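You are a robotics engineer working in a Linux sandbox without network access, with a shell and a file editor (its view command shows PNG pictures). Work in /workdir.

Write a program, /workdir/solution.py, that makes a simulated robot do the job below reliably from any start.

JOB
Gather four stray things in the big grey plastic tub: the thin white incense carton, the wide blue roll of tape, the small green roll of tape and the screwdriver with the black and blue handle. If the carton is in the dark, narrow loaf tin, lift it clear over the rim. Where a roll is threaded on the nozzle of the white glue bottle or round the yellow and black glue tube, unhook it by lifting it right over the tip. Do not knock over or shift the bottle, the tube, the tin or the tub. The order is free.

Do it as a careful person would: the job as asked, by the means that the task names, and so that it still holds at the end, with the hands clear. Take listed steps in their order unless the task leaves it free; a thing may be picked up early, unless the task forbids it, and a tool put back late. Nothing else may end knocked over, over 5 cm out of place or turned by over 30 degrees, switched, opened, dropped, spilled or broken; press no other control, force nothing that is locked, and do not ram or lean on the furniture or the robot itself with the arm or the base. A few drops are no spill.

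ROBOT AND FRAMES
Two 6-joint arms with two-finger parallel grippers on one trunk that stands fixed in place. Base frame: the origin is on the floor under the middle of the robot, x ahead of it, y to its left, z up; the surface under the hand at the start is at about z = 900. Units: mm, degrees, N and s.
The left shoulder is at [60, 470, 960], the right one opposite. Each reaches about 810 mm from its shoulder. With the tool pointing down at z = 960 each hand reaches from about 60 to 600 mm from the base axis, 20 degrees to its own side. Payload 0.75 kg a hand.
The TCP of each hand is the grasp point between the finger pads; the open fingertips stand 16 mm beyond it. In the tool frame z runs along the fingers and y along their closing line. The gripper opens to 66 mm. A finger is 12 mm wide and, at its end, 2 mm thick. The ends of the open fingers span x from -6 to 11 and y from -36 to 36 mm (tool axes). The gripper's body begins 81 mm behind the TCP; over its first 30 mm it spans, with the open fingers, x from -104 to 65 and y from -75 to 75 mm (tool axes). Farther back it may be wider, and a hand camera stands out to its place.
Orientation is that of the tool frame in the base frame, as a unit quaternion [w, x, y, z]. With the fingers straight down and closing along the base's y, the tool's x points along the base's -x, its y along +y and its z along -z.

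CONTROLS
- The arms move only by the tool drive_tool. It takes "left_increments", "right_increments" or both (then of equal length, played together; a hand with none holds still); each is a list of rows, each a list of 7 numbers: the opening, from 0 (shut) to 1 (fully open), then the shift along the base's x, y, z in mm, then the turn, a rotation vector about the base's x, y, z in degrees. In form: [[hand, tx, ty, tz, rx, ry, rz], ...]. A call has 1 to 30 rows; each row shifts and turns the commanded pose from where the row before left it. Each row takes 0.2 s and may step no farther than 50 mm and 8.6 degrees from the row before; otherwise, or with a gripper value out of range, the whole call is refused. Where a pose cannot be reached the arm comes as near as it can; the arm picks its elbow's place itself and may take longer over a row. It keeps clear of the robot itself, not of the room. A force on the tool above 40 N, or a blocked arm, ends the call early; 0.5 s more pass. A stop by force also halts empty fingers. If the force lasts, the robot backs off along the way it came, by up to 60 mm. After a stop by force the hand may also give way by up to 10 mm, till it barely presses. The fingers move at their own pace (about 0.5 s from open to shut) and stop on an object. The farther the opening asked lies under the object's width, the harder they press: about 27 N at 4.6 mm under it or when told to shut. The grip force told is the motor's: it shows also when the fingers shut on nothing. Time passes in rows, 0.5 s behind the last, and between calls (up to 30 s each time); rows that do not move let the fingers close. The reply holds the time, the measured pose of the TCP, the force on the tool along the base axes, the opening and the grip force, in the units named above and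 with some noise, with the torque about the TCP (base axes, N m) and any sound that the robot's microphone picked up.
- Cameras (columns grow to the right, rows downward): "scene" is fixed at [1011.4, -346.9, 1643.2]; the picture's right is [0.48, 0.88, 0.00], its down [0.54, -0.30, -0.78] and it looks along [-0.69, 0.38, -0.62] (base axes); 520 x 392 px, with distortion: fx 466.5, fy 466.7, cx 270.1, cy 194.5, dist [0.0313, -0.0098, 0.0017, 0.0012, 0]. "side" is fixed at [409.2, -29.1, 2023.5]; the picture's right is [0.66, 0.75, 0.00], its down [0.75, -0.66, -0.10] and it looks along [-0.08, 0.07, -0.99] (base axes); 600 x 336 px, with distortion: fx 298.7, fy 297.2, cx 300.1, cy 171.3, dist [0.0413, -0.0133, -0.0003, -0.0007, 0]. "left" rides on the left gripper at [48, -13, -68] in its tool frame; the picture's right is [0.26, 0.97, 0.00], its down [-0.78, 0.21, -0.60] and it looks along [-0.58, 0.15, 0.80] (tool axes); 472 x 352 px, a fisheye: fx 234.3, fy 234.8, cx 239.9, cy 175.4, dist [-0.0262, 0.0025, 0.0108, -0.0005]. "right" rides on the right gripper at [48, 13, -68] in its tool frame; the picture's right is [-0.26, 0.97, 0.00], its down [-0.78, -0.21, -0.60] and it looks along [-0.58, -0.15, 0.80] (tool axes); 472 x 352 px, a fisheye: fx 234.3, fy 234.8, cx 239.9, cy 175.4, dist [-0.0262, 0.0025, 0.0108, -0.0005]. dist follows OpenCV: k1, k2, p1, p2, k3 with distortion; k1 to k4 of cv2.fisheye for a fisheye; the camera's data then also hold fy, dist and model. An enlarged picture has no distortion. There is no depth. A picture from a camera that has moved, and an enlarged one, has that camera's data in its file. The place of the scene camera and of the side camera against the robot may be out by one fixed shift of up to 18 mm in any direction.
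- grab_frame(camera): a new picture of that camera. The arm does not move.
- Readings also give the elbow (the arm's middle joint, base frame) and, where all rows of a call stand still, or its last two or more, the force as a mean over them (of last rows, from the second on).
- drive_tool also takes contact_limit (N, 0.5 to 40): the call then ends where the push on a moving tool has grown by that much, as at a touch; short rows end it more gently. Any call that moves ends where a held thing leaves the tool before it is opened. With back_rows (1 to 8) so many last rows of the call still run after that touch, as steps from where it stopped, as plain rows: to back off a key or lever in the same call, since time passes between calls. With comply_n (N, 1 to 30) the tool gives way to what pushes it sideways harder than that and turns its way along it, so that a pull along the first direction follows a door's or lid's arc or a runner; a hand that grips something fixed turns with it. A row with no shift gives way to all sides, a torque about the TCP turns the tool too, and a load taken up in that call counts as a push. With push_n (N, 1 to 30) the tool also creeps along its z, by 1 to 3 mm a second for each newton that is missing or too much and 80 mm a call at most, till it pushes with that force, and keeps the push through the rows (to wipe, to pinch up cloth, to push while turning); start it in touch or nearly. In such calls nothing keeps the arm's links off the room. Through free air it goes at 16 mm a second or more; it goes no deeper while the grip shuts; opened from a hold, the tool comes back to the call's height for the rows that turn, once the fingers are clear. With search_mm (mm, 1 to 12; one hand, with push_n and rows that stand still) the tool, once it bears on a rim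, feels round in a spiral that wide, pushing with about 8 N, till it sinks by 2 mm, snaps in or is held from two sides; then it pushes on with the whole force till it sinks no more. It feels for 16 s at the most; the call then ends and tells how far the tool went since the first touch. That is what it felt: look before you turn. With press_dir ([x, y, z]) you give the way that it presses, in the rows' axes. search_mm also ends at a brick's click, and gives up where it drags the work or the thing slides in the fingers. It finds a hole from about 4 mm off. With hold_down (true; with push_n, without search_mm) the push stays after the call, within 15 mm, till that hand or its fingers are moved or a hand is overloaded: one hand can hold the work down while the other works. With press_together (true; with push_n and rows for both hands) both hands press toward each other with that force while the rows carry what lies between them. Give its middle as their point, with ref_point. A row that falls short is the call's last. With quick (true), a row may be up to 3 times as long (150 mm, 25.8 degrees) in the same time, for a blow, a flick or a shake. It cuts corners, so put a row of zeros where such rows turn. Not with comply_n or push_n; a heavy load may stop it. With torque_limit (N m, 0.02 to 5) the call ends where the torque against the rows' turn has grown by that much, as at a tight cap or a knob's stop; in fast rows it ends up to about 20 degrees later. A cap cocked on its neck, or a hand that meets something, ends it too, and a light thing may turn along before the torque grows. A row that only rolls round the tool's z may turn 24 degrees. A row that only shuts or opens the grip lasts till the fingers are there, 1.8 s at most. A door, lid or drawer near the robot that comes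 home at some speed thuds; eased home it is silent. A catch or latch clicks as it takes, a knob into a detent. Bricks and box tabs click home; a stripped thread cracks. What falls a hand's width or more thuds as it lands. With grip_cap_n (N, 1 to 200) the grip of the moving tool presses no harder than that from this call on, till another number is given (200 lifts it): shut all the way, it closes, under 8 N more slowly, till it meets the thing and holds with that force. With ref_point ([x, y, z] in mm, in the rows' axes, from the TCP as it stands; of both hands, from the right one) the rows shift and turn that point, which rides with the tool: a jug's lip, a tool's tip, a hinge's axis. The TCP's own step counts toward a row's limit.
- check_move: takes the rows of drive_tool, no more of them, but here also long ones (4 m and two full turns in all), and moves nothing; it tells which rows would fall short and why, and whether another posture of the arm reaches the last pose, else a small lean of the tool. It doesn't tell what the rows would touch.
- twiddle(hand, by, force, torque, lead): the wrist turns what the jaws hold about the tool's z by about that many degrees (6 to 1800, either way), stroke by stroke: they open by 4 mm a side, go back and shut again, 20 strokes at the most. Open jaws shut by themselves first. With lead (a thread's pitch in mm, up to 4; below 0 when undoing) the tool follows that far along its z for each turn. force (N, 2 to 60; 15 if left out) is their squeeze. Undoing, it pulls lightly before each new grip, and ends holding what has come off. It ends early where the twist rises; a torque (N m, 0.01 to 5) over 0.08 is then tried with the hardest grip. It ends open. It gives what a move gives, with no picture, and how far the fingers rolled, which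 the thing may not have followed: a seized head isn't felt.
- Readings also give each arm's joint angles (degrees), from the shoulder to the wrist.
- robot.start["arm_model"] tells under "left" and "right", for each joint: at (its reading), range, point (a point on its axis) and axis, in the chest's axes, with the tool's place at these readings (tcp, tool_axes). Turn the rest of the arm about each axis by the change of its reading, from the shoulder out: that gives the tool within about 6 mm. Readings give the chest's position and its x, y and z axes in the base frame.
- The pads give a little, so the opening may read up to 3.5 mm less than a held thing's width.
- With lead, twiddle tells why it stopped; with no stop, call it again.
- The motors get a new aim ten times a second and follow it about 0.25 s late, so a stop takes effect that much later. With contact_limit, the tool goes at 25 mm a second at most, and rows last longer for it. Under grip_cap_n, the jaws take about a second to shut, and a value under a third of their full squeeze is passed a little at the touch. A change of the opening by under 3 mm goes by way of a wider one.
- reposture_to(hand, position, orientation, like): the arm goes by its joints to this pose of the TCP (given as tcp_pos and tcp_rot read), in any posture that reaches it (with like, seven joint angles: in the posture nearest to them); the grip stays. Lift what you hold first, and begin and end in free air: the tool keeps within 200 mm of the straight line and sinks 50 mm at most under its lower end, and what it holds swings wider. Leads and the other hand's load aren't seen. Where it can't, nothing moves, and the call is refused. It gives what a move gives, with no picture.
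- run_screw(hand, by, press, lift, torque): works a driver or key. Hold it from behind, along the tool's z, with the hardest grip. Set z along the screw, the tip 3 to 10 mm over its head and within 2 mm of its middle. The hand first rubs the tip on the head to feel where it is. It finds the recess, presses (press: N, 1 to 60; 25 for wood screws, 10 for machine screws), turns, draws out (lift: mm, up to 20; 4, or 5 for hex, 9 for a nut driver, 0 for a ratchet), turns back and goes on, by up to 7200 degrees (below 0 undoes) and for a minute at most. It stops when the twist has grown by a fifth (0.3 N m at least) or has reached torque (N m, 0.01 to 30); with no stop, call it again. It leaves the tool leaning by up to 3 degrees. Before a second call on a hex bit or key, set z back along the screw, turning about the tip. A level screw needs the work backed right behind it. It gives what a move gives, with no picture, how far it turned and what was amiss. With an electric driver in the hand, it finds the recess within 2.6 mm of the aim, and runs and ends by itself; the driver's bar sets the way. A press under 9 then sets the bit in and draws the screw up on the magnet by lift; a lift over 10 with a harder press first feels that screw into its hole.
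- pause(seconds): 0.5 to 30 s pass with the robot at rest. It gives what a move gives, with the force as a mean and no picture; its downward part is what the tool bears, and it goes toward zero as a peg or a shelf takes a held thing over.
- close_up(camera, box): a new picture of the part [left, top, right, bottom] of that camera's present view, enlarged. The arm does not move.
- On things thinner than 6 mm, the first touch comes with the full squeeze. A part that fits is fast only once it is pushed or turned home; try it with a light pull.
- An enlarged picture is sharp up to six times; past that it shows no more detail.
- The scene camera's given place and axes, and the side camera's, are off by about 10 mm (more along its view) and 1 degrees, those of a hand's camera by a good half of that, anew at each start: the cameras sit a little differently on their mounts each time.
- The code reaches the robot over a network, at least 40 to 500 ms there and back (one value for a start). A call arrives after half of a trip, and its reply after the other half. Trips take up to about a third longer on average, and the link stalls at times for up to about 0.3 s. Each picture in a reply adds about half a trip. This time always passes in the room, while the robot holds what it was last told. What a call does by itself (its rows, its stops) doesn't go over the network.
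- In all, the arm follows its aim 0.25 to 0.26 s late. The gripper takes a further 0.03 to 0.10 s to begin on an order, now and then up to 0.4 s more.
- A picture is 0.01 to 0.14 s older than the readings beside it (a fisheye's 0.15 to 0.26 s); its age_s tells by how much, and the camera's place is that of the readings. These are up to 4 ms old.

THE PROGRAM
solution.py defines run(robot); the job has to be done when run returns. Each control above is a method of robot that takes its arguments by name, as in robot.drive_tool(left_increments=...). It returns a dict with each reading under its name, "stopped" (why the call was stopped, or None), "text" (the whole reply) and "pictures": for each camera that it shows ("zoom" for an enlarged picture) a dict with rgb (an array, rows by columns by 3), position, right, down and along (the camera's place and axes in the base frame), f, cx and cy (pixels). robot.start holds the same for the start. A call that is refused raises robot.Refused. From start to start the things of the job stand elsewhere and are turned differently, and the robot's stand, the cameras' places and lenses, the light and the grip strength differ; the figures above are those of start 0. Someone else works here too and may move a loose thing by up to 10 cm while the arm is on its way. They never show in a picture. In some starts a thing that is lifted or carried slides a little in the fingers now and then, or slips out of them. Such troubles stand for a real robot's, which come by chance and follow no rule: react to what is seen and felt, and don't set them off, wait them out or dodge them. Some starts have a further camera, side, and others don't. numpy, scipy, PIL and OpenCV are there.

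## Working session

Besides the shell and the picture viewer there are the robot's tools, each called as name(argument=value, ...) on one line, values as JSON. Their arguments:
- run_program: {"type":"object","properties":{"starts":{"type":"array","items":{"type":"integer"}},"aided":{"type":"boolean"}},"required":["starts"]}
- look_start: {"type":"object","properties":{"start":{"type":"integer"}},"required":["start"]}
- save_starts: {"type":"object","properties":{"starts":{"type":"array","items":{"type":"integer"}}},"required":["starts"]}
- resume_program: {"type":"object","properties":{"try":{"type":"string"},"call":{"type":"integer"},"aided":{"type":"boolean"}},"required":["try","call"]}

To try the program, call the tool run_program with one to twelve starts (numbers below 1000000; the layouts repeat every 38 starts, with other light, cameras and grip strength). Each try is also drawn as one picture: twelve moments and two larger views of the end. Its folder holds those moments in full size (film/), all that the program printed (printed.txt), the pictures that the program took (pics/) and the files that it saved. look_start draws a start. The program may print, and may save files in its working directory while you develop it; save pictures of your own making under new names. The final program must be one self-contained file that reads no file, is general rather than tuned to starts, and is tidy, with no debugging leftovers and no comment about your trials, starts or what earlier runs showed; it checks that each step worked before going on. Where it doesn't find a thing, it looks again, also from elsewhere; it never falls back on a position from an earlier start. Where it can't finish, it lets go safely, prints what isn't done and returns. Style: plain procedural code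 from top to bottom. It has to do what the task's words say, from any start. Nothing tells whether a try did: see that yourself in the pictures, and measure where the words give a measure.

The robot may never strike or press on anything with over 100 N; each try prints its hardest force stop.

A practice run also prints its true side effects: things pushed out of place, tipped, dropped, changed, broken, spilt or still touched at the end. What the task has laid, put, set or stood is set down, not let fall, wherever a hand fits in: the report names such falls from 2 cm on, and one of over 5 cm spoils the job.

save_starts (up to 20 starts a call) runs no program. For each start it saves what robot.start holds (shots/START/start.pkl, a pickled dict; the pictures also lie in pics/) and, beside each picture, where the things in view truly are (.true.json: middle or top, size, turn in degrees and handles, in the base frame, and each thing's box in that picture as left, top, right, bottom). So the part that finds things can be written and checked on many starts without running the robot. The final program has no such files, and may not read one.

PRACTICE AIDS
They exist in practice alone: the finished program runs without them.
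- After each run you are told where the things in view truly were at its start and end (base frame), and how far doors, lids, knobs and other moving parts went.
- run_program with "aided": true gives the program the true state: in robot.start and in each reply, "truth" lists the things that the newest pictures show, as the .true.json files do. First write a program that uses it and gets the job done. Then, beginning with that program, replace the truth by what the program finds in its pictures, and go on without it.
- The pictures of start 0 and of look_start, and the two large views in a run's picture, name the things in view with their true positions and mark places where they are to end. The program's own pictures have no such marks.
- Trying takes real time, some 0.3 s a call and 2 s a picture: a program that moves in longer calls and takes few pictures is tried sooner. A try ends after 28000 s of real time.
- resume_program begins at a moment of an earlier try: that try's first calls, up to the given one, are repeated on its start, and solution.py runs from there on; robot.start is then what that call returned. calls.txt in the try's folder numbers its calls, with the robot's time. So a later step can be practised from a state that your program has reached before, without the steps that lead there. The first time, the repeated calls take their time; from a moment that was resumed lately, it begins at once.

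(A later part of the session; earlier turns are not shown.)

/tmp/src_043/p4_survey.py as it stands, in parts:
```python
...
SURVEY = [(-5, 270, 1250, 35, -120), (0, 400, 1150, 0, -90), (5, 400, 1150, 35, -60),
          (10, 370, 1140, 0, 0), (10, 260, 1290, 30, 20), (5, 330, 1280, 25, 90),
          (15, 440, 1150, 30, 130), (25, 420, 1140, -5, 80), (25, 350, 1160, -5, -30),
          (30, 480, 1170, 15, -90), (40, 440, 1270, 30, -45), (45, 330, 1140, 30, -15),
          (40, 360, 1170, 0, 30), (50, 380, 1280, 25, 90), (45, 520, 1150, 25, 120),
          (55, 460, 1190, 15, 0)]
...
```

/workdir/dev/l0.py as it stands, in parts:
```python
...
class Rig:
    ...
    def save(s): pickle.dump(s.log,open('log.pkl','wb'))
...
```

run_program(starts=[177,178,181,202,201,179,148,149,150,151,161,165], aided=false)

```text
start 177: the program ran to its end; ended at 510 s after 275 calls; force stops 0; side effects: none; picture: runs/043_start177/film.png
truly, at the start (base frame, mm): incense box middle [429.0, 196.0, 911.0], turned -84.0 degrees; scrap tub middle [480.0, -50.0, 945.0], turned -90.0 degrees; insulating tape middle [550.0, -270.0, 1030.0], turned 99.0 degrees; masking tape middle [440.0, -307.0, 912.0], turned -90.0 degrees; bit screwdriver middle [672.0, 403.0, 914.0], turned 108.0 degrees; contact glue tube middle [430.0, -290.0, 975.0], turned -90.0 degrees; glue bottle middle [550.0, -270.0, 987.0], turned 99.0 degrees; loaf tin middle [445.0, 198.0, 935.0], turned 6.0 degrees
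truly, at the end (base frame, mm): incense box middle [517.0, -37.0, 911.0], turned -137.0 degrees; scrap tub middle [480.0, -50.0, 945.0], turned -90.0 degrees; insulating tape middle [534.0, 37.0, 913.0], turned 110.0 degrees; masking tape middle [473.0, -121.0, 916.0], turned -156.0 degrees; bit screwdriver middle [404.0, -70.0, 918.0], turned -18.0 degrees; contact glue tube middle [430.0, -290.0, 975.0], turned -90.0 degrees; glue bottle middle [550.0, -270.0, 987.0], turned 99.0 degrees; loaf tin middle [445.0, 198.0, 935.0], turned 6.0 degrees; flat bit middle [647.0, -403.0, 903.0], turned -50.0 degrees
truly, parts that move: direction switch slides from -4 (shut) to 4 (open) mm: -0 at the start, -0 to -0 on the way, -0 at the end; driver trigger slides from 0 (shut) to 8 (open) mm: -0 at the start, -0 to -0 on the way, -0 at the end; meter dial turns from 0 (shut) to 165 (open) degrees: 0 at the start, 0 to 0 on the way, 0 at the end; top tool drawer slides from 0 (shut) to 420 (open) mm: 0 at the start, 0 to 0 on the way, 0 at the end; second tool drawer slides from 0 (shut) to 420 (open) mm: 0 at the start, 0 to 0 on the way, 0 at the end; battery release button turns from 0 (shut) to 14 (open) degrees: -0 at the start, -0 to -0 on the way, -0 at the end
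blue roll: it is not where it was
blue roll: set down in the tub
screwdriver: set down in the tub
carton: set down in the tub
green roll: set down in the tub
All four things are in the tub.

start 178: the program ran to its end; ended at 452 s after 272 calls; force stops 0; side effects: none; picture: runs/043_start178/film.png
truly, at the start (base frame, mm): incense box middle [399.0, 145.0, 911.0], turned -90.0 degrees; scrap tub middle [430.0, -100.0, 945.0], turned -90.0 degrees; insulating tape middle [513.0, -387.0, 1030.0], turned 110.0 degrees; masking tape middle [390.0, -357.0, 912.0], turned -90.0 degrees; bit screwdriver middle [622.0, 353.0, 914.0], turned 108.0 degrees; contact glue tube middle [380.0, -340.0, 975.0], turned -90.0 degrees; glue bottle middle [513.0, -387.0, 987.0], turned 110.0 degrees; loaf tin middle [415.0, 145.0, 935.0], turned 0.0 degrees; 13 amp fuse middle [577.0, -212.0, 903.0], turned -10.0 degrees
truly, at the end (base frame, mm): incense box middle [424.0, -67.0, 911.0], turned -150.0 degrees; scrap tub middle [430.0, -100.0, 945.0], turned -90.0 degrees; insulating tape middle [457.0, -13.0, 913.0], turned 167.0 degrees; masking tape middle [388.0, -163.0, 916.0], turned 14.0 degrees; bit screwdriver middle [499.0, -129.0, 919.0], turned 18.0 degrees; contact glue tube middle [380.0, -340.0, 975.0], turned -90.0 degrees; glue bottle middle [513.0, -387.0, 987.0], turned 110.0 degrees; loaf tin middle [415.0, 145.0, 935.0], turned 0.0 degrees; flat bit middle [597.0, -453.0, 903.0], turned -50.0 degrees; support batten middle [605.0, -680.0, 922.0], turned -90.0 degrees
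truly, parts that move: direction switch slides from -4 (shut) to 4 (open) mm: -0 at the start, -0 to -0 on the way, -0 at the end; driver trigger slides from 0 (shut) to 8 (open) mm: -0 at the start, -0 to -0 on the way, -0 at the end; driver chuck turns from 0 (shut) to 360 (open) degrees: -0 at the start, -0 to -0 on the way, -0 at the end; meter dial turns from 0 (shut) to 165 (open) degrees: 0 at the start, 0 to 0 on the way, 0 at the end; top tool drawer slides from 0 (shut) to 420 (open) mm: 0 at the start, 0 to 0 on the way, 0 at the end
blue roll: set down in the tub
screwdriver: set down in the tub
carton: it is not where it was
carton: set down in the tub
green roll: set down in the tub
All four things are in the tub.

start 181: the program ran to its end; ended at 483 s after 277 calls; force stops 0; side effects: none; picture: runs/043_start181/film.png
truly, at the start (base frame, mm): incense box middle [449.0, 195.0, 911.0], turned -90.0 degrees; scrap tub middle [480.0, -50.0, 945.0], turned -90.0 degrees; insulating tape middle [540.0, -380.0, 1030.0], turned 75.0 degrees; masking tape middle [440.0, -307.0, 912.0], turned -90.0 degrees; bit screwdriver middle [672.0, 403.0, 914.0], turned 108.0 degrees; contact glue tube middle [430.0, -290.0, 975.0], turned -90.0 degrees; glue bottle middle [540.0, -380.0, 987.0], turned 75.0 degrees; loaf tin middle [465.0, 195.0, 935.0], turned 0.0 degrees
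truly, at the end (base frame, mm): incense box middle [422.0, -32.0, 911.0], turned 150.0 degrees; scrap tub middle [480.0, -50.0, 945.0], turned -90.0 degrees; insulating tape middle [531.0, 39.0, 913.0], turned 109.0 degrees; masking tape middle [472.0, -122.0, 916.0], turned -157.0 degrees; bit screwdriver middle [534.0, -64.0, 918.0], turned 31.0 degrees; contact glue tube middle [430.0, -290.0, 975.0], turned -90.0 degrees; glue bottle middle [540.0, -380.0, 987.0], turned 75.0 degrees; loaf tin middle [465.0, 195.0, 935.0], turned 0.0 degrees
truly, parts that move: direction switch slides from -4 (shut) to 4 (open) mm: -0 at the start, -0 to -0 on the way, -0 at the end; driver trigger slides from 0 (shut) to 8 (open) mm: -0 at the start, -0 to -0 on the way, -0 at the end; meter dial turns from 0 (shut) to 165 (open) degrees: 0 at the start, 0 to 0 on the way, 0 at the end; top tool drawer slides from 0 (shut) to 420 (open) mm: 0 at the start, 0 to 0 on the way, 0 at the end; second tool drawer slides from 0 (shut) to 420 (open) mm: 0 at the start, 0 to 0 on the way, 0 at the end; battery release button turns from 0 (shut) to 14 (open) degrees: -0 at the start, -0 to -0 on the way, -0 at the end
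blue roll: it is not where it was
blue roll: set down in the tub
screwdriver: set down in the tub
carton: set down in the tub
green roll: set down in the tub
All four things are in the tub.

start 202: the program ran to its end; ended at 390 s after 216 calls; force stops 0; side effects: none; picture: runs/043_start202/film.png
truly, at the start (base frame, mm): incense box middle [449.0, 145.0, 911.0], turned -90.0 degrees; scrap tub middle [480.0, -100.0, 945.0], turned -90.0 degrees; insulating tape middle [567.0, -407.0, 1030.0], turned -102.0 degrees; masking tape middle [440.0, -357.0, 912.0], turned -90.0 degrees; bit screwdriver middle [672.0, 353.0, 914.0], turned 108.0 degrees; contact glue tube middle [430.0, -340.0, 975.0], turned -90.0 degrees; glue bottle middle [567.0, -407.0, 987.0], turned -103.0 degrees; loaf tin middle [465.0, 145.0, 935.0], turned 0.0 degrees; 13 amp fuse middle [627.0, -212.0, 903.0], turned -10.0 degrees
truly, at the end (base frame, mm): incense box middle [463.0, -91.0, 911.0], turned -138.0 degrees; scrap tub middle [480.0, -100.0, 945.0], turned -90.0 degrees; insulating tape middle [535.0, -11.0, 913.0], turned -58.0 degrees; masking tape middle [439.0, -169.0, 916.0], turned 87.0 degrees; bit screwdriver middle [531.0, -120.0, 918.0], turned 28.0 degrees; contact glue tube middle [430.0, -340.0, 975.0], turned -90.0 degrees; glue bottle middle [567.0, -407.0, 987.0], turned -103.0 degrees; loaf tin middle [465.0, 145.0, 935.0], turned 0.0 degrees; flat bit middle [647.0, -453.0, 903.0], turned -50.0 degrees
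truly, parts that move: direction switch slides from -4 (shut) to 4 (open) mm: -0 at the start, -0 to -0 on the way, -0 at the end; driver trigger slides from 0 (shut) to 8 (open) mm: -0 at the start, -0 to -0 on the way, -0 at the end; meter dial turns from 0 (shut) to 165 (open) degrees: 0 at the start, 0 to 0 on the way, 0 at the end; top tool drawer slides from 0 (shut) to 420 (open) mm: 0 at the start, 0 to 0 on the way, 0 at the end
blue roll: set down in the tub
screwdriver: set down in the tub
carton: set down in the tub
green roll: set down in the tub
All four things are in the tub.

start 201: the program ran to its end; ended at 370 s after 220 calls; force stops 0; side effects: none; picture: runs/043_start201/film.png
truly, at the start (base frame, mm): incense box middle [461.0, 147.0, 911.0], turned 80.0 degrees; scrap tub middle [480.0, -100.0, 945.0], turned -90.0 degrees; insulating tape middle [555.0, -371.0, 1030.0], turned -94.0 degrees; masking tape middle [440.0, -357.0, 912.0], turned -90.0 degrees; bit screwdriver middle [672.0, 353.0, 914.0], turned 108.0 degrees; contact glue tube middle [430.0, -340.0, 975.0], turned -90.0 degrees; glue bottle middle [555.0, -371.0, 987.0], turned -94.0 degrees; loaf tin middle [445.0, 150.0, 935.0], turned 170.0 degrees; 13 amp fuse middle [627.0, -212.0, 903.0], turned -10.0 degrees
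truly, at the end (base frame, mm): incense box middle [435.0, -114.0, 911.0], turned -5.0 degrees; scrap tub middle [481.0, -100.0, 945.0], turned -90.0 degrees; insulating tape middle [490.0, -200.0, 913.0], turned 157.0 degrees; masking tape middle [541.0, -28.0, 916.0], turned -117.0 degrees; bit screwdriver middle [521.0, -154.0, 919.0], turned 54.0 degrees; contact glue tube middle [430.0, -340.0, 975.0], turned -90.0 degrees; glue bottle middle [555.0, -371.0, 987.0], turned -95.0 degrees; loaf tin middle [445.0, 150.0, 935.0], turned 170.0 degrees; flat bit middle [647.0, -453.0, 903.0], turned -50.0 degrees
truly, parts that move: direction switch slides from -4 (shut) to 4 (open) mm: -0 at the start, -0 to -0 on the way, -0 at the end; driver trigger slides from 0 (shut) to 8 (open) mm: -0 at the start, -0 to -0 on the way, -0 at the end; meter dial turns from 0 (shut) to 165 (open) degrees: 0 at the start, 0 to 0 on the way, 0 at the end; top tool drawer slides from 0 (shut) to 420 (open) mm: 0 at the start, 0 to 0 on the way, 0 at the end
blue roll: set down in the tub
screwdriver: set down in the tub
carton: set down in the tub
green roll: set down in the tub
All four things are in the tub.

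start 179: the program ran to its end; ended at 366 s after 218 calls; force stops 0; side effects: none; picture: runs/043_start179/film.png
truly, at the start (base frame, mm): incense box middle [449.0, 195.0, 911.0], turned -90.0 degrees; scrap tub middle [480.0, -50.0, 945.0], turned -90.0 degrees; insulating tape middle [536.0, -270.0, 1030.0], turned -88.0 degrees; masking tape middle [440.0, -307.0, 912.0], turned -90.0 degrees; bit screwdriver middle [672.0, 403.0, 914.0], turned 108.0 degrees; contact glue tube middle [430.0, -290.0, 975.0], turned -90.0 degrees; glue bottle middle [536.0, -270.0, 987.0], turned -88.0 degrees; loaf tin middle [465.0, 195.0, 935.0], turned 0.0 degrees; flat bit middle [647.0, -403.0, 903.0], turned -50.0 degrees
truly, at the end (base frame, mm): incense box middle [432.0, -38.0, 911.0], turned 163.0 degrees; scrap tub middle [480.0, -50.0, 945.0], turned -90.0 degrees; insulating tape middle [452.0, -152.0, 913.0], turned 167.0 degrees; masking tape middle [536.0, 18.0, 916.0], turned -135.0 degrees; bit screwdriver middle [520.0, -107.0, 918.0], turned 54.0 degrees; contact glue tube middle [430.0, -290.0, 975.0], turned -90.0 degrees; glue bottle middle [536.0, -270.0, 987.0], turned -88.0 degrees; loaf tin middle [465.0, 195.0, 935.0], turned 0.0 degrees
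truly, parts that move: driver trigger slides from 0 (shut) to 8 (open) mm: -0 at the start, -0 to -0 on the way, -0 at the end; direction switch slides from -4 (shut) to 4 (open) mm: -0 at the start, -0 to -0 on the way, -0 at the end; meter dial turns from 0 (shut) to 165 (open) degrees: 0 at the start, 0 to 0 on the way, 0 at the end; top tool drawer slides from 0 (shut) to 420 (open) mm: 0 at the start, 0 to 0 on the way, 0 at the end; driver chuck turns from 0 (shut) to 360 (open) degrees: -0 at the start, -0 to -0 on the way, -0 at the end
blue roll: set down in the tub
screwdriver: set down in the tub
carton: set down in the tub
green roll: set down in the tub
All four things are in the tub.

start 148: the program ran to its end; ended at 517 s after 277 calls; force stops 0; side effects: none; picture: runs/043_start148/film.png
truly, at the start (base frame, mm): incense box middle [394.0, 152.0, 911.0], turned -99.0 degrees; scrap tub middle [430.0, -100.0, 945.0], turned -90.0 degrees; insulating tape middle [497.0, -334.0, 1030.0], turned 125.0 degrees; masking tape middle [390.0, -357.0, 912.0], turned -90.0 degrees; bit screwdriver middle [622.0, 353.0, 914.0], turned 108.0 degrees; contact glue tube middle [380.0, -340.0, 975.0], turned -90.0 degrees; glue bottle middle [497.0, -334.0, 987.0], turned 125.0 degrees; loaf tin middle [410.0, 149.0, 935.0], turned -10.0 degrees; 13 amp fuse middle [577.0, -212.0, 903.0], turned -10.0 degrees
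truly, at the end (base frame, mm): incense box middle [423.0, -66.0, 911.0], turned -149.0 degrees; scrap tub middle [430.0, -100.0, 945.0], turned -90.0 degrees; insulating tape middle [486.0, -4.0, 913.0], turned 163.0 degrees; masking tape middle [390.0, -167.0, 916.0], turned 144.0 degrees; bit screwdriver middle [498.0, -127.0, 919.0], turned 18.0 degrees; contact glue tube middle [380.0, -340.0, 975.0], turned -90.0 degrees; glue bottle middle [497.0, -334.0, 987.0], turned 125.0 degrees; loaf tin middle [410.0, 149.0, 935.0], turned -9.0 degrees
truly, parts that move: driver trigger slides from 0 (shut) to 8 (open) mm: -0 at the start, -0 to -0 on the way, -0 at the end; driver chuck turns from 0 (shut) to 360 (open) degrees: -0 at the start, -0 to -0 on the way, -0 at the end; direction switch slides from -4 (shut) to 4 (open) mm: -0 at the start, -0 to -0 on the way, -0 at the end; meter dial turns from 0 (shut) to 165 (open) degrees: 0 at the start, 0 to 0 on the way, 0 at the end; top tool drawer slides from 0 (shut) to 420 (open) mm: 0 at the start, 0 to 0 on the way, 0 at the end; second tool drawer slides from 0 (shut) to 420 (open) mm: 0 at the start, 0 to 0 on the way, 0 at the end
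blue roll: it is not where it was
blue roll: set down in the tub
screwdriver: set down in the tub
carton: set down in the tub
green roll: set down in the tub
All four things are in the tub.

start 149: the program ran to its end; ended at 472 s after 275 calls; force stops 0; side effects: none; picture: runs/043_start149/film.png
truly, at the start (base frame, mm): incense box middle [363.0, 193.0, 911.0], turned -95.0 degrees; scrap tub middle [380.0, -50.0, 945.0], turned -90.0 degrees; insulating tape middle [457.0, -360.0, 1030.0], turned -92.0 degrees; masking tape middle [340.0, -307.0, 912.0], turned -90.0 degrees; bit screwdriver middle [572.0, 403.0, 914.0], turned 108.0 degrees; contact glue tube middle [330.0, -290.0, 975.0], turned -90.0 degrees; glue bottle middle [457.0, -360.0, 987.0], turned -92.0 degrees; loaf tin middle [379.0, 192.0, 935.0], turned -5.0 degrees; 13 amp fuse middle [527.0, -162.0, 903.0], turned -10.0 degrees; flat bit middle [547.0, -403.0, 903.0], turned -50.0 degrees; small heating element middle [655.0, 565.0, 934.0], turned 80.0 degrees; scorched heating element middle [631.0, -265.0, 914.0], turned -120.0 degrees
truly, at the end (base frame, mm): incense box middle [343.0, 2.0, 911.0], turned 138.0 degrees; scrap tub middle [380.0, -50.0, 945.0], turned -90.0 degrees; insulating tape middle [449.0, 11.0, 913.0], turned -77.0 degrees; masking tape middle [345.0, -122.0, 916.0], turned 23.0 degrees; bit screwdriver middle [429.0, -66.0, 919.0], turned 29.0 degrees; contact glue tube middle [330.0, -290.0, 975.0], turned -90.0 degrees; glue bottle middle [457.0, -360.0, 987.0], turned -92.0 degrees; loaf tin middle [379.0, 192.0, 935.0], turned -5.0 degrees; flat bit middle [547.0, -403.0, 903.0], turned -50.0 degrees; support batten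 middle [555.0, -630.0, 922.0], turned -90.0 degrees; small heating element middle [655.0, 565.0, 934.0], turned 80.0 degrees
truly, parts that move: direction switch slides from -4 (shut) to 4 (open) mm: -0 at the start, -0 to -0 on the way, -0 at the end; driver trigger slides from 0 (shut) to 8 (open) mm: -0 at the start, -0 to -0 on the way, -0 at the end; driver chuck turns from 0 (shut) to 360 (open) degrees: -0 at the start, -0 to -0 on the way, -0 at the end; meter dial turns from 0 (shut) to 165 (open) degrees: 0 at the start, 0 to 0 on the way, 0 at the end; top tool drawer slides from 0 (shut) to 420 (open) mm: 0 at the start, 0 to 0 on the way, 0 at the end
blue roll: set down in the tub
screwdriver: set down in the tub
carton: it is not where it was
carton: set down in the tub
green roll: set down in the tub
All four things are in the tub.

start 150: the program ran to its end; ended at 609 s after 342 calls; force stops 0; side effects: none; picture: runs/043_start150/film.png
truly, at the start (base frame, mm): incense box middle [349.0, 145.0, 911.0], turned -90.0 degrees; scrap tub middle [380.0, -100.0, 945.0], turned -90.0 degrees; insulating tape middle [471.0, -373.0, 1030.0], turned -79.0 degrees; masking tape middle [340.0, -357.0, 912.0], turned -90.0 degrees; bit screwdriver middle [572.0, 353.0, 914.0], turned 108.0 degrees; contact glue tube middle [330.0, -340.0, 975.0], turned -90.0 degrees; glue bottle middle [471.0, -373.0, 987.0], turned -80.0 degrees; loaf tin middle [365.0, 145.0, 935.0], turned 0.0 degrees; 13 amp fuse middle [527.0, -212.0, 903.0], turned -10.0 degrees; small heating element middle [655.0, 515.0, 934.0], turned 80.0 degrees
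truly, at the end (base frame, mm): incense box middle [325.0, -77.0, 911.0], turned 150.0 degrees; scrap tub middle [380.0, -100.0, 945.0], turned -90.0 degrees; insulating tape middle [451.0, -29.0, 913.0], turned -57.0 degrees; masking tape middle [363.0, -169.0, 916.0], turned 130.0 degrees; bit screwdriver middle [433.0, -116.0, 918.0], turned 29.0 degrees; contact glue tube middle [330.0, -340.0, 975.0], turned -90.0 degrees; glue bottle middle [471.0, -373.0, 987.0], turned -80.0 degrees; loaf tin middle [365.0, 145.0, 935.0], turned 0.0 degrees; flat bit middle [547.0, -453.0, 903.0], turned -50.0 degrees; support batten middle [555.0, -680.0, 922.0], turned -90.0 degrees; small heating element middle [655.0, 515.0, 934.0], turned 80.0 degrees; 13 amp fuse middle [527.0, -212.0, 903.0], turned -10.0 degrees
truly, parts that move: direction switch slides from -4 (shut) to 4 (open) mm: -0 at the start, -0 to -0 on the way, -0 at the end; driver trigger slides from 0 (shut) to 8 (open) mm: -0 at the start, -0 to -0 on the way, -0 at the end; driver chuck turns from 0 (shut) to 360 (open) degrees: -0 at the start, -0 to -0 on the way, -0 at the end; meter dial turns from 0 (shut) to 165 (open) degrees: 0 at the start, 0 to 0 on the way, 0 at the end; top tool drawer slides from 0 (shut) to 420 (open) mm: 0 at the start, 0 to 0 on the way, 0 at the end; second tool drawer slides from 0 (shut) to 420 (open) mm: 0 at the start, 0 to 0 on the way, 0 at the end
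blue roll: it is not where it was
blue roll: it slipped out of the fingers
blue roll: set down in the tub
screwdriver: set down in the tub
carton: set down in the tub
green roll: set down in the tub
All four things are in the tub.

start 151: the program ran to its end; ended at 624 s after 353 calls; force stops 0; side effects: none; picture: runs/043_start151/film.png
truly, at the start (base frame, mm): incense box middle [489.0, 182.0, 911.0], turned 91.0 degrees; scrap tub middle [480.0, -50.0, 945.0], turned -90.0 degrees; insulating tape middle [552.0, -333.0, 1030.0], turned -126.0 degrees; masking tape middle [440.0, -307.0, 912.0], turned -90.0 degrees; bit screwdriver middle [672.0, 403.0, 914.0], turned 108.0 degrees; contact glue tube middle [430.0, -290.0, 975.0], turned -90.0 degrees; glue bottle middle [552.0, -333.0, 987.0], turned -126.0 degrees; loaf tin middle [473.0, 182.0, 935.0], turned -179.0 degrees
truly, at the end (base frame, mm): incense box middle [419.0, -5.0, 911.0], turned 6.0 degrees; scrap tub middle [480.0, -50.0, 945.0], turned -90.0 degrees; insulating tape middle [445.0, -142.0, 913.0], turned 98.0 degrees; masking tape middle [537.0, 17.0, 916.0], turned -119.0 degrees; bit screwdriver middle [516.0, -120.0, 919.0], turned 52.0 degrees; contact glue tube middle [430.0, -290.0, 975.0], turned -90.0 degrees; glue bottle middle [552.0, -333.0, 987.0], turned -126.0 degrees; loaf tin middle [473.0, 182.0, 935.0], turned -179.0 degrees
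truly, parts that move: direction switch slides from -4 (shut) to 4 (open) mm: -0 at the start, -0 to -0 on the way, -0 at the end; top tool drawer slides from 0 (shut) to 420 (open) mm: 0 at the start, 0 to 0 on the way, 0 at the end; driver trigger slides from 0 (shut) to 8 (open) mm: -0 at the start, -0 to -0 on the way, -0 at the end; meter dial turns from 0 (shut) to 165 (open) degrees: 0 at the start, 0 to 0 on the way, 0 at the end; battery release button turns from 0 (shut) to 14 (open) degrees: -0 at the start, -0 to -0 on the way, -0 at the end; driver chuck turns from 0 (shut) to 360 (open) degrees: -0 at the start, -0 to -0 on the way, -0 at the end
blue roll: set down in the tub
screwdriver: set down in the tub
carton: it slipped out of the fingers
carton: it slipped out of the fingers
carton: set down in the tub
green roll: set down in the tub
All four things are in the tub.

start 161: the program ran to its end; ended at 625 s after 315 calls; force stops 0; side effects: none; picture: runs/043_start161/film.png
truly, at the start (base frame, mm): incense box middle [449.0, 195.0, 911.0], turned -90.0 degrees; scrap tub middle [480.0, -50.0, 945.0], turned -90.0 degrees; insulating tape middle [542.0, -278.0, 1030.0], turned 92.0 degrees; masking tape middle [440.0, -307.0, 912.0], turned -90.0 degrees; bit screwdriver middle [672.0, 403.0, 914.0], turned 108.0 degrees; contact glue tube middle [430.0, -290.0, 975.0], turned -90.0 degrees; glue bottle middle [542.0, -278.0, 987.0], turned 91.0 degrees; loaf tin middle [465.0, 195.0, 935.0], turned 0.0 degrees; flat bit middle [647.0, -403.0, 903.0], turned -50.0 degrees
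truly, at the end (base frame, mm): incense box middle [416.0, -1.0, 911.0], turned -174.0 degrees; scrap tub middle [480.0, -50.0, 945.0], turned -90.0 degrees; insulating tape middle [453.0, -141.0, 913.0], turned -17.0 degrees; masking tape middle [528.0, 20.0, 916.0], turned -133.0 degrees; bit screwdriver middle [518.0, -106.0, 919.0], turned 54.0 degrees; contact glue tube middle [430.0, -290.0, 975.0], turned -90.0 degrees; glue bottle middle [542.0, -278.0, 987.0], turned 91.0 degrees; loaf tin middle [465.0, 195.0, 935.0], turned 0.0 degrees; flat bit middle [647.0, -403.0, 903.0], turned -50.0 degrees
truly, parts that move: driver trigger slides from 0 (shut) to 8 (open) mm: -0 at the start, -0 to -0 on the way, -0 at the end; driver chuck turns from 0 (shut) to 360 (open) degrees: -0 at the start, -0 to -0 on the way, -0 at the end; direction switch slides from -4 (shut) to 4 (open) mm: -0 at the start, -0 to -0 on the way, -0 at the end; meter dial turns from 0 (shut) to 165 (open) degrees: 0 at the start, 0 to 0 on the way, 0 at the end; top tool drawer slides from 0 (shut) to 420 (open) mm: 0 at the start, 0 to 0 on the way, 0 at the end
blue roll: set down in the tub
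screwdriver: set down in the tub
carton: it is not where it was
carton: set down in the tub
green roll: set down in the tub
All four things are in the tub.

start 165: the program ran to its end; ended at 425 s after 220 calls; force stops 0; side effects: none; picture: runs/043_start165/film.png
truly, at the start (base frame, mm): incense box middle [399.0, 145.0, 911.0], turned -90.0 degrees; scrap tub middle [430.0, -100.0, 945.0], turned -90.0 degrees; insulating tape middle [503.0, -415.0, 1030.0], turned -85.0 degrees; masking tape middle [390.0, -357.0, 912.0], turned -90.0 degrees; bit screwdriver middle [622.0, 353.0, 914.0], turned 108.0 degrees; contact glue tube middle [380.0, -340.0, 975.0], turned -90.0 degrees; glue bottle middle [503.0, -415.0, 987.0], turned -85.0 degrees; loaf tin middle [415.0, 145.0, 935.0], turned 0.0 degrees; 13 amp fuse middle [577.0, -212.0, 903.0], turned -10.0 degrees
truly, at the end (base frame, mm): incense box middle [488.0, -88.0, 911.0], turned -150.0 degrees; scrap tub middle [430.0, -100.0, 945.0], turned -90.0 degrees; insulating tape middle [371.0, -13.0, 913.0], turned 41.0 degrees; masking tape middle [444.0, -171.0, 916.0], turned 125.0 degrees; bit screwdriver middle [375.0, -129.0, 919.0], turned -18.0 degrees; contact glue tube middle [380.0, -340.0, 975.0], turned -90.0 degrees; glue bottle middle [503.0, -415.0, 987.0], turned -85.0 degrees; loaf tin middle [415.0, 145.0, 935.0], turned 0.0 degrees; flat bit middle [597.0, -453.0, 903.0], turned -50.0 degrees
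truly, parts that move: driver chuck turns from 0 (shut) to 360 (open) degrees: -0 at the start, -0 to -0 on the way, -0 at the end; driver trigger slides from 0 (shut) to 8 (open) mm: -0 at the start, -0 to -0 on the way, -0 at the end; direction switch slides from -4 (shut) to 4 (open) mm: -0 at the start, -0 to -0 on the way, -0 at the end; meter dial turns from 0 (shut) to 165 (open) degrees: 0 at the start, 0 to 0 on the way, 0 at the end; top tool drawer slides from 0 (shut) to 420 (open) mm: 0 at the start, 0 to 0 on the way, 0 at the end; battery release button turns from 0 (shut) to 14 (open) degrees: -0 at the start, -0 to -0 on the way, -0 at the end
blue roll: set down in the tub
screwdriver: set down in the tub
carton: set down in the tub
green roll: set down in the tub
All four things are in the tub.
```

```bash
cd /workdir; python - <<'P'
from PIL import Image, ImageDraw
S=[177, 178, 181, 202, 201, 179, 148, 149, 150, 151, 161, 165]
im=Image.new('RGB',(4*480,3*400))
for i,s in enumerate(S):
    p=Image.open(f'runs/043_start{s}/film.png').crop((105,600,585,1000)); ImageDraw.Draw(p).text((5,5),str(s),fill=(255,0,0)); im.paste(p,(i%4*480,i//4*400))
    c=''.join(l.split()[3][0] for l in open(f'runs/043_start{s}/calls.txt'))
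    import re
    c=c.replace('rr'+'dgg'*16+'d','[SURVEY]').replace('r'+'dg'*16+'d','[ONE-HAND SURVEY]')
    print(s,re.sub(r'd{5,}',lambda m:'<%d>'%len(m[0]),c))
im.save('/tmp/ends.png')
P
```

```text
177 [SURVEY]rdgdgddd[SURVEY]rdgdgddddgddgddgdg<9>gddrdgdgddddgddgdgddg<8>gddrdgdgdgddgddgdg<10>gddrdgdgdddgddgdgdg<8>gdd[SURVEY]
178 [SURVEY]rdgdgdddgddgddgdg<8>gddrdgdgdgddgddgdg<8>gddrdgdgddd[SURVEY]rdgdgdddgddgddgdg<9>gddrdgdgddddgddgdgdg<8>gdd[SURVEY]
181 [SURVEY]rdgdgddd[SURVEY]rdgdgddddgddgddgdg<9>gddrdgdgddddgddgddgdg<8>gddrdgdgddddgddgddgddg<9>gddrdgdgddgddgdgdg<8>gdd[SURVEY]
202 [SURVEY]rdgdgddddgddgddgddg<9>gddrdgdgdgddgdgdg<7>gddrdgdgddddgddgddgdg<10>gddrdgdgddddgddgdgdg<8>gdd[SURVEY]
201 [SURVEY]rdgdgddgddgddgdg<7>gddrdgdgddddgddgddgdg<8>gddrdgdgddddgddgddgdgdg<12>gddrdgdgddddgddgdgdg<8>gdd[SURVEY]
179 [SURVEY]rdgdgddddgddgddgdg<8>gddrdgdgddddgddgdgdg<8>gddrdgdgddddgddgddgdg<10>gddrdgdgddddgddgdgdg<8>gdd[SURVEY]
148 [SURVEY]rdgdgddd[SURVEY]rdgdgddddgddgddgddg<9>gddrdgdgddddgddgddgdg<8>gddrdgdgddddgddgdgdg<9>gddrdgdgddddgddgdgdg<7>gdd[SURVEY]
149 [SURVEY]rdgdgddgddgddgdg<9>gddrdgdgdgddgddgdg<8>gddrdgdgddddgddd[SURVEY]rdgdgdddgddgdgddg<8>gddrdgdgddddgddgdgdg<7>gdd[SURVEY]
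150 [SURVEY]rdgdgddd[SURVEY]rdgdgddddgddgdddd[SURVEY]rdgdgddddgddgddgddg<9>gddrdgdgddgddgddgdg<8>gddrdgdgddddgddgdgddg<9>gddrdgdgdgddgdgdg<8>gdd[SURVEY]
151 [SURVEY]rdgdgddddgddgddgdg<7>gddrdgdgddddgddgdgdg<8>gddrdgdgddddgddgdddd[SURVEY]rdgdgddddgddgdddd[SURVEY]rdgdgddddgddgddgddg<8>gddrdgdgddddgddgdgddg<8>gdd[SURVEY]
161 [SURVEY]rdgdgddddgddgddgdg<8>[ONE-HAND SURVEY]dg<7>gddrdgdgdgddgddgdg<8>gddrdgdgddd[SURVEY]rdgdgddddgddgddgddg<8>gddrdgdgddgddgdgdg<8>gdd[SURVEY]
165 [SURVEY]rdgdgddgddgddgddg<8>gddrdgdgdgddgddgddg<8>gddrdgdgddddgddgddgdg<13>gddrdgdgddddgddgdgddg<8>gdd[SURVEY]
```

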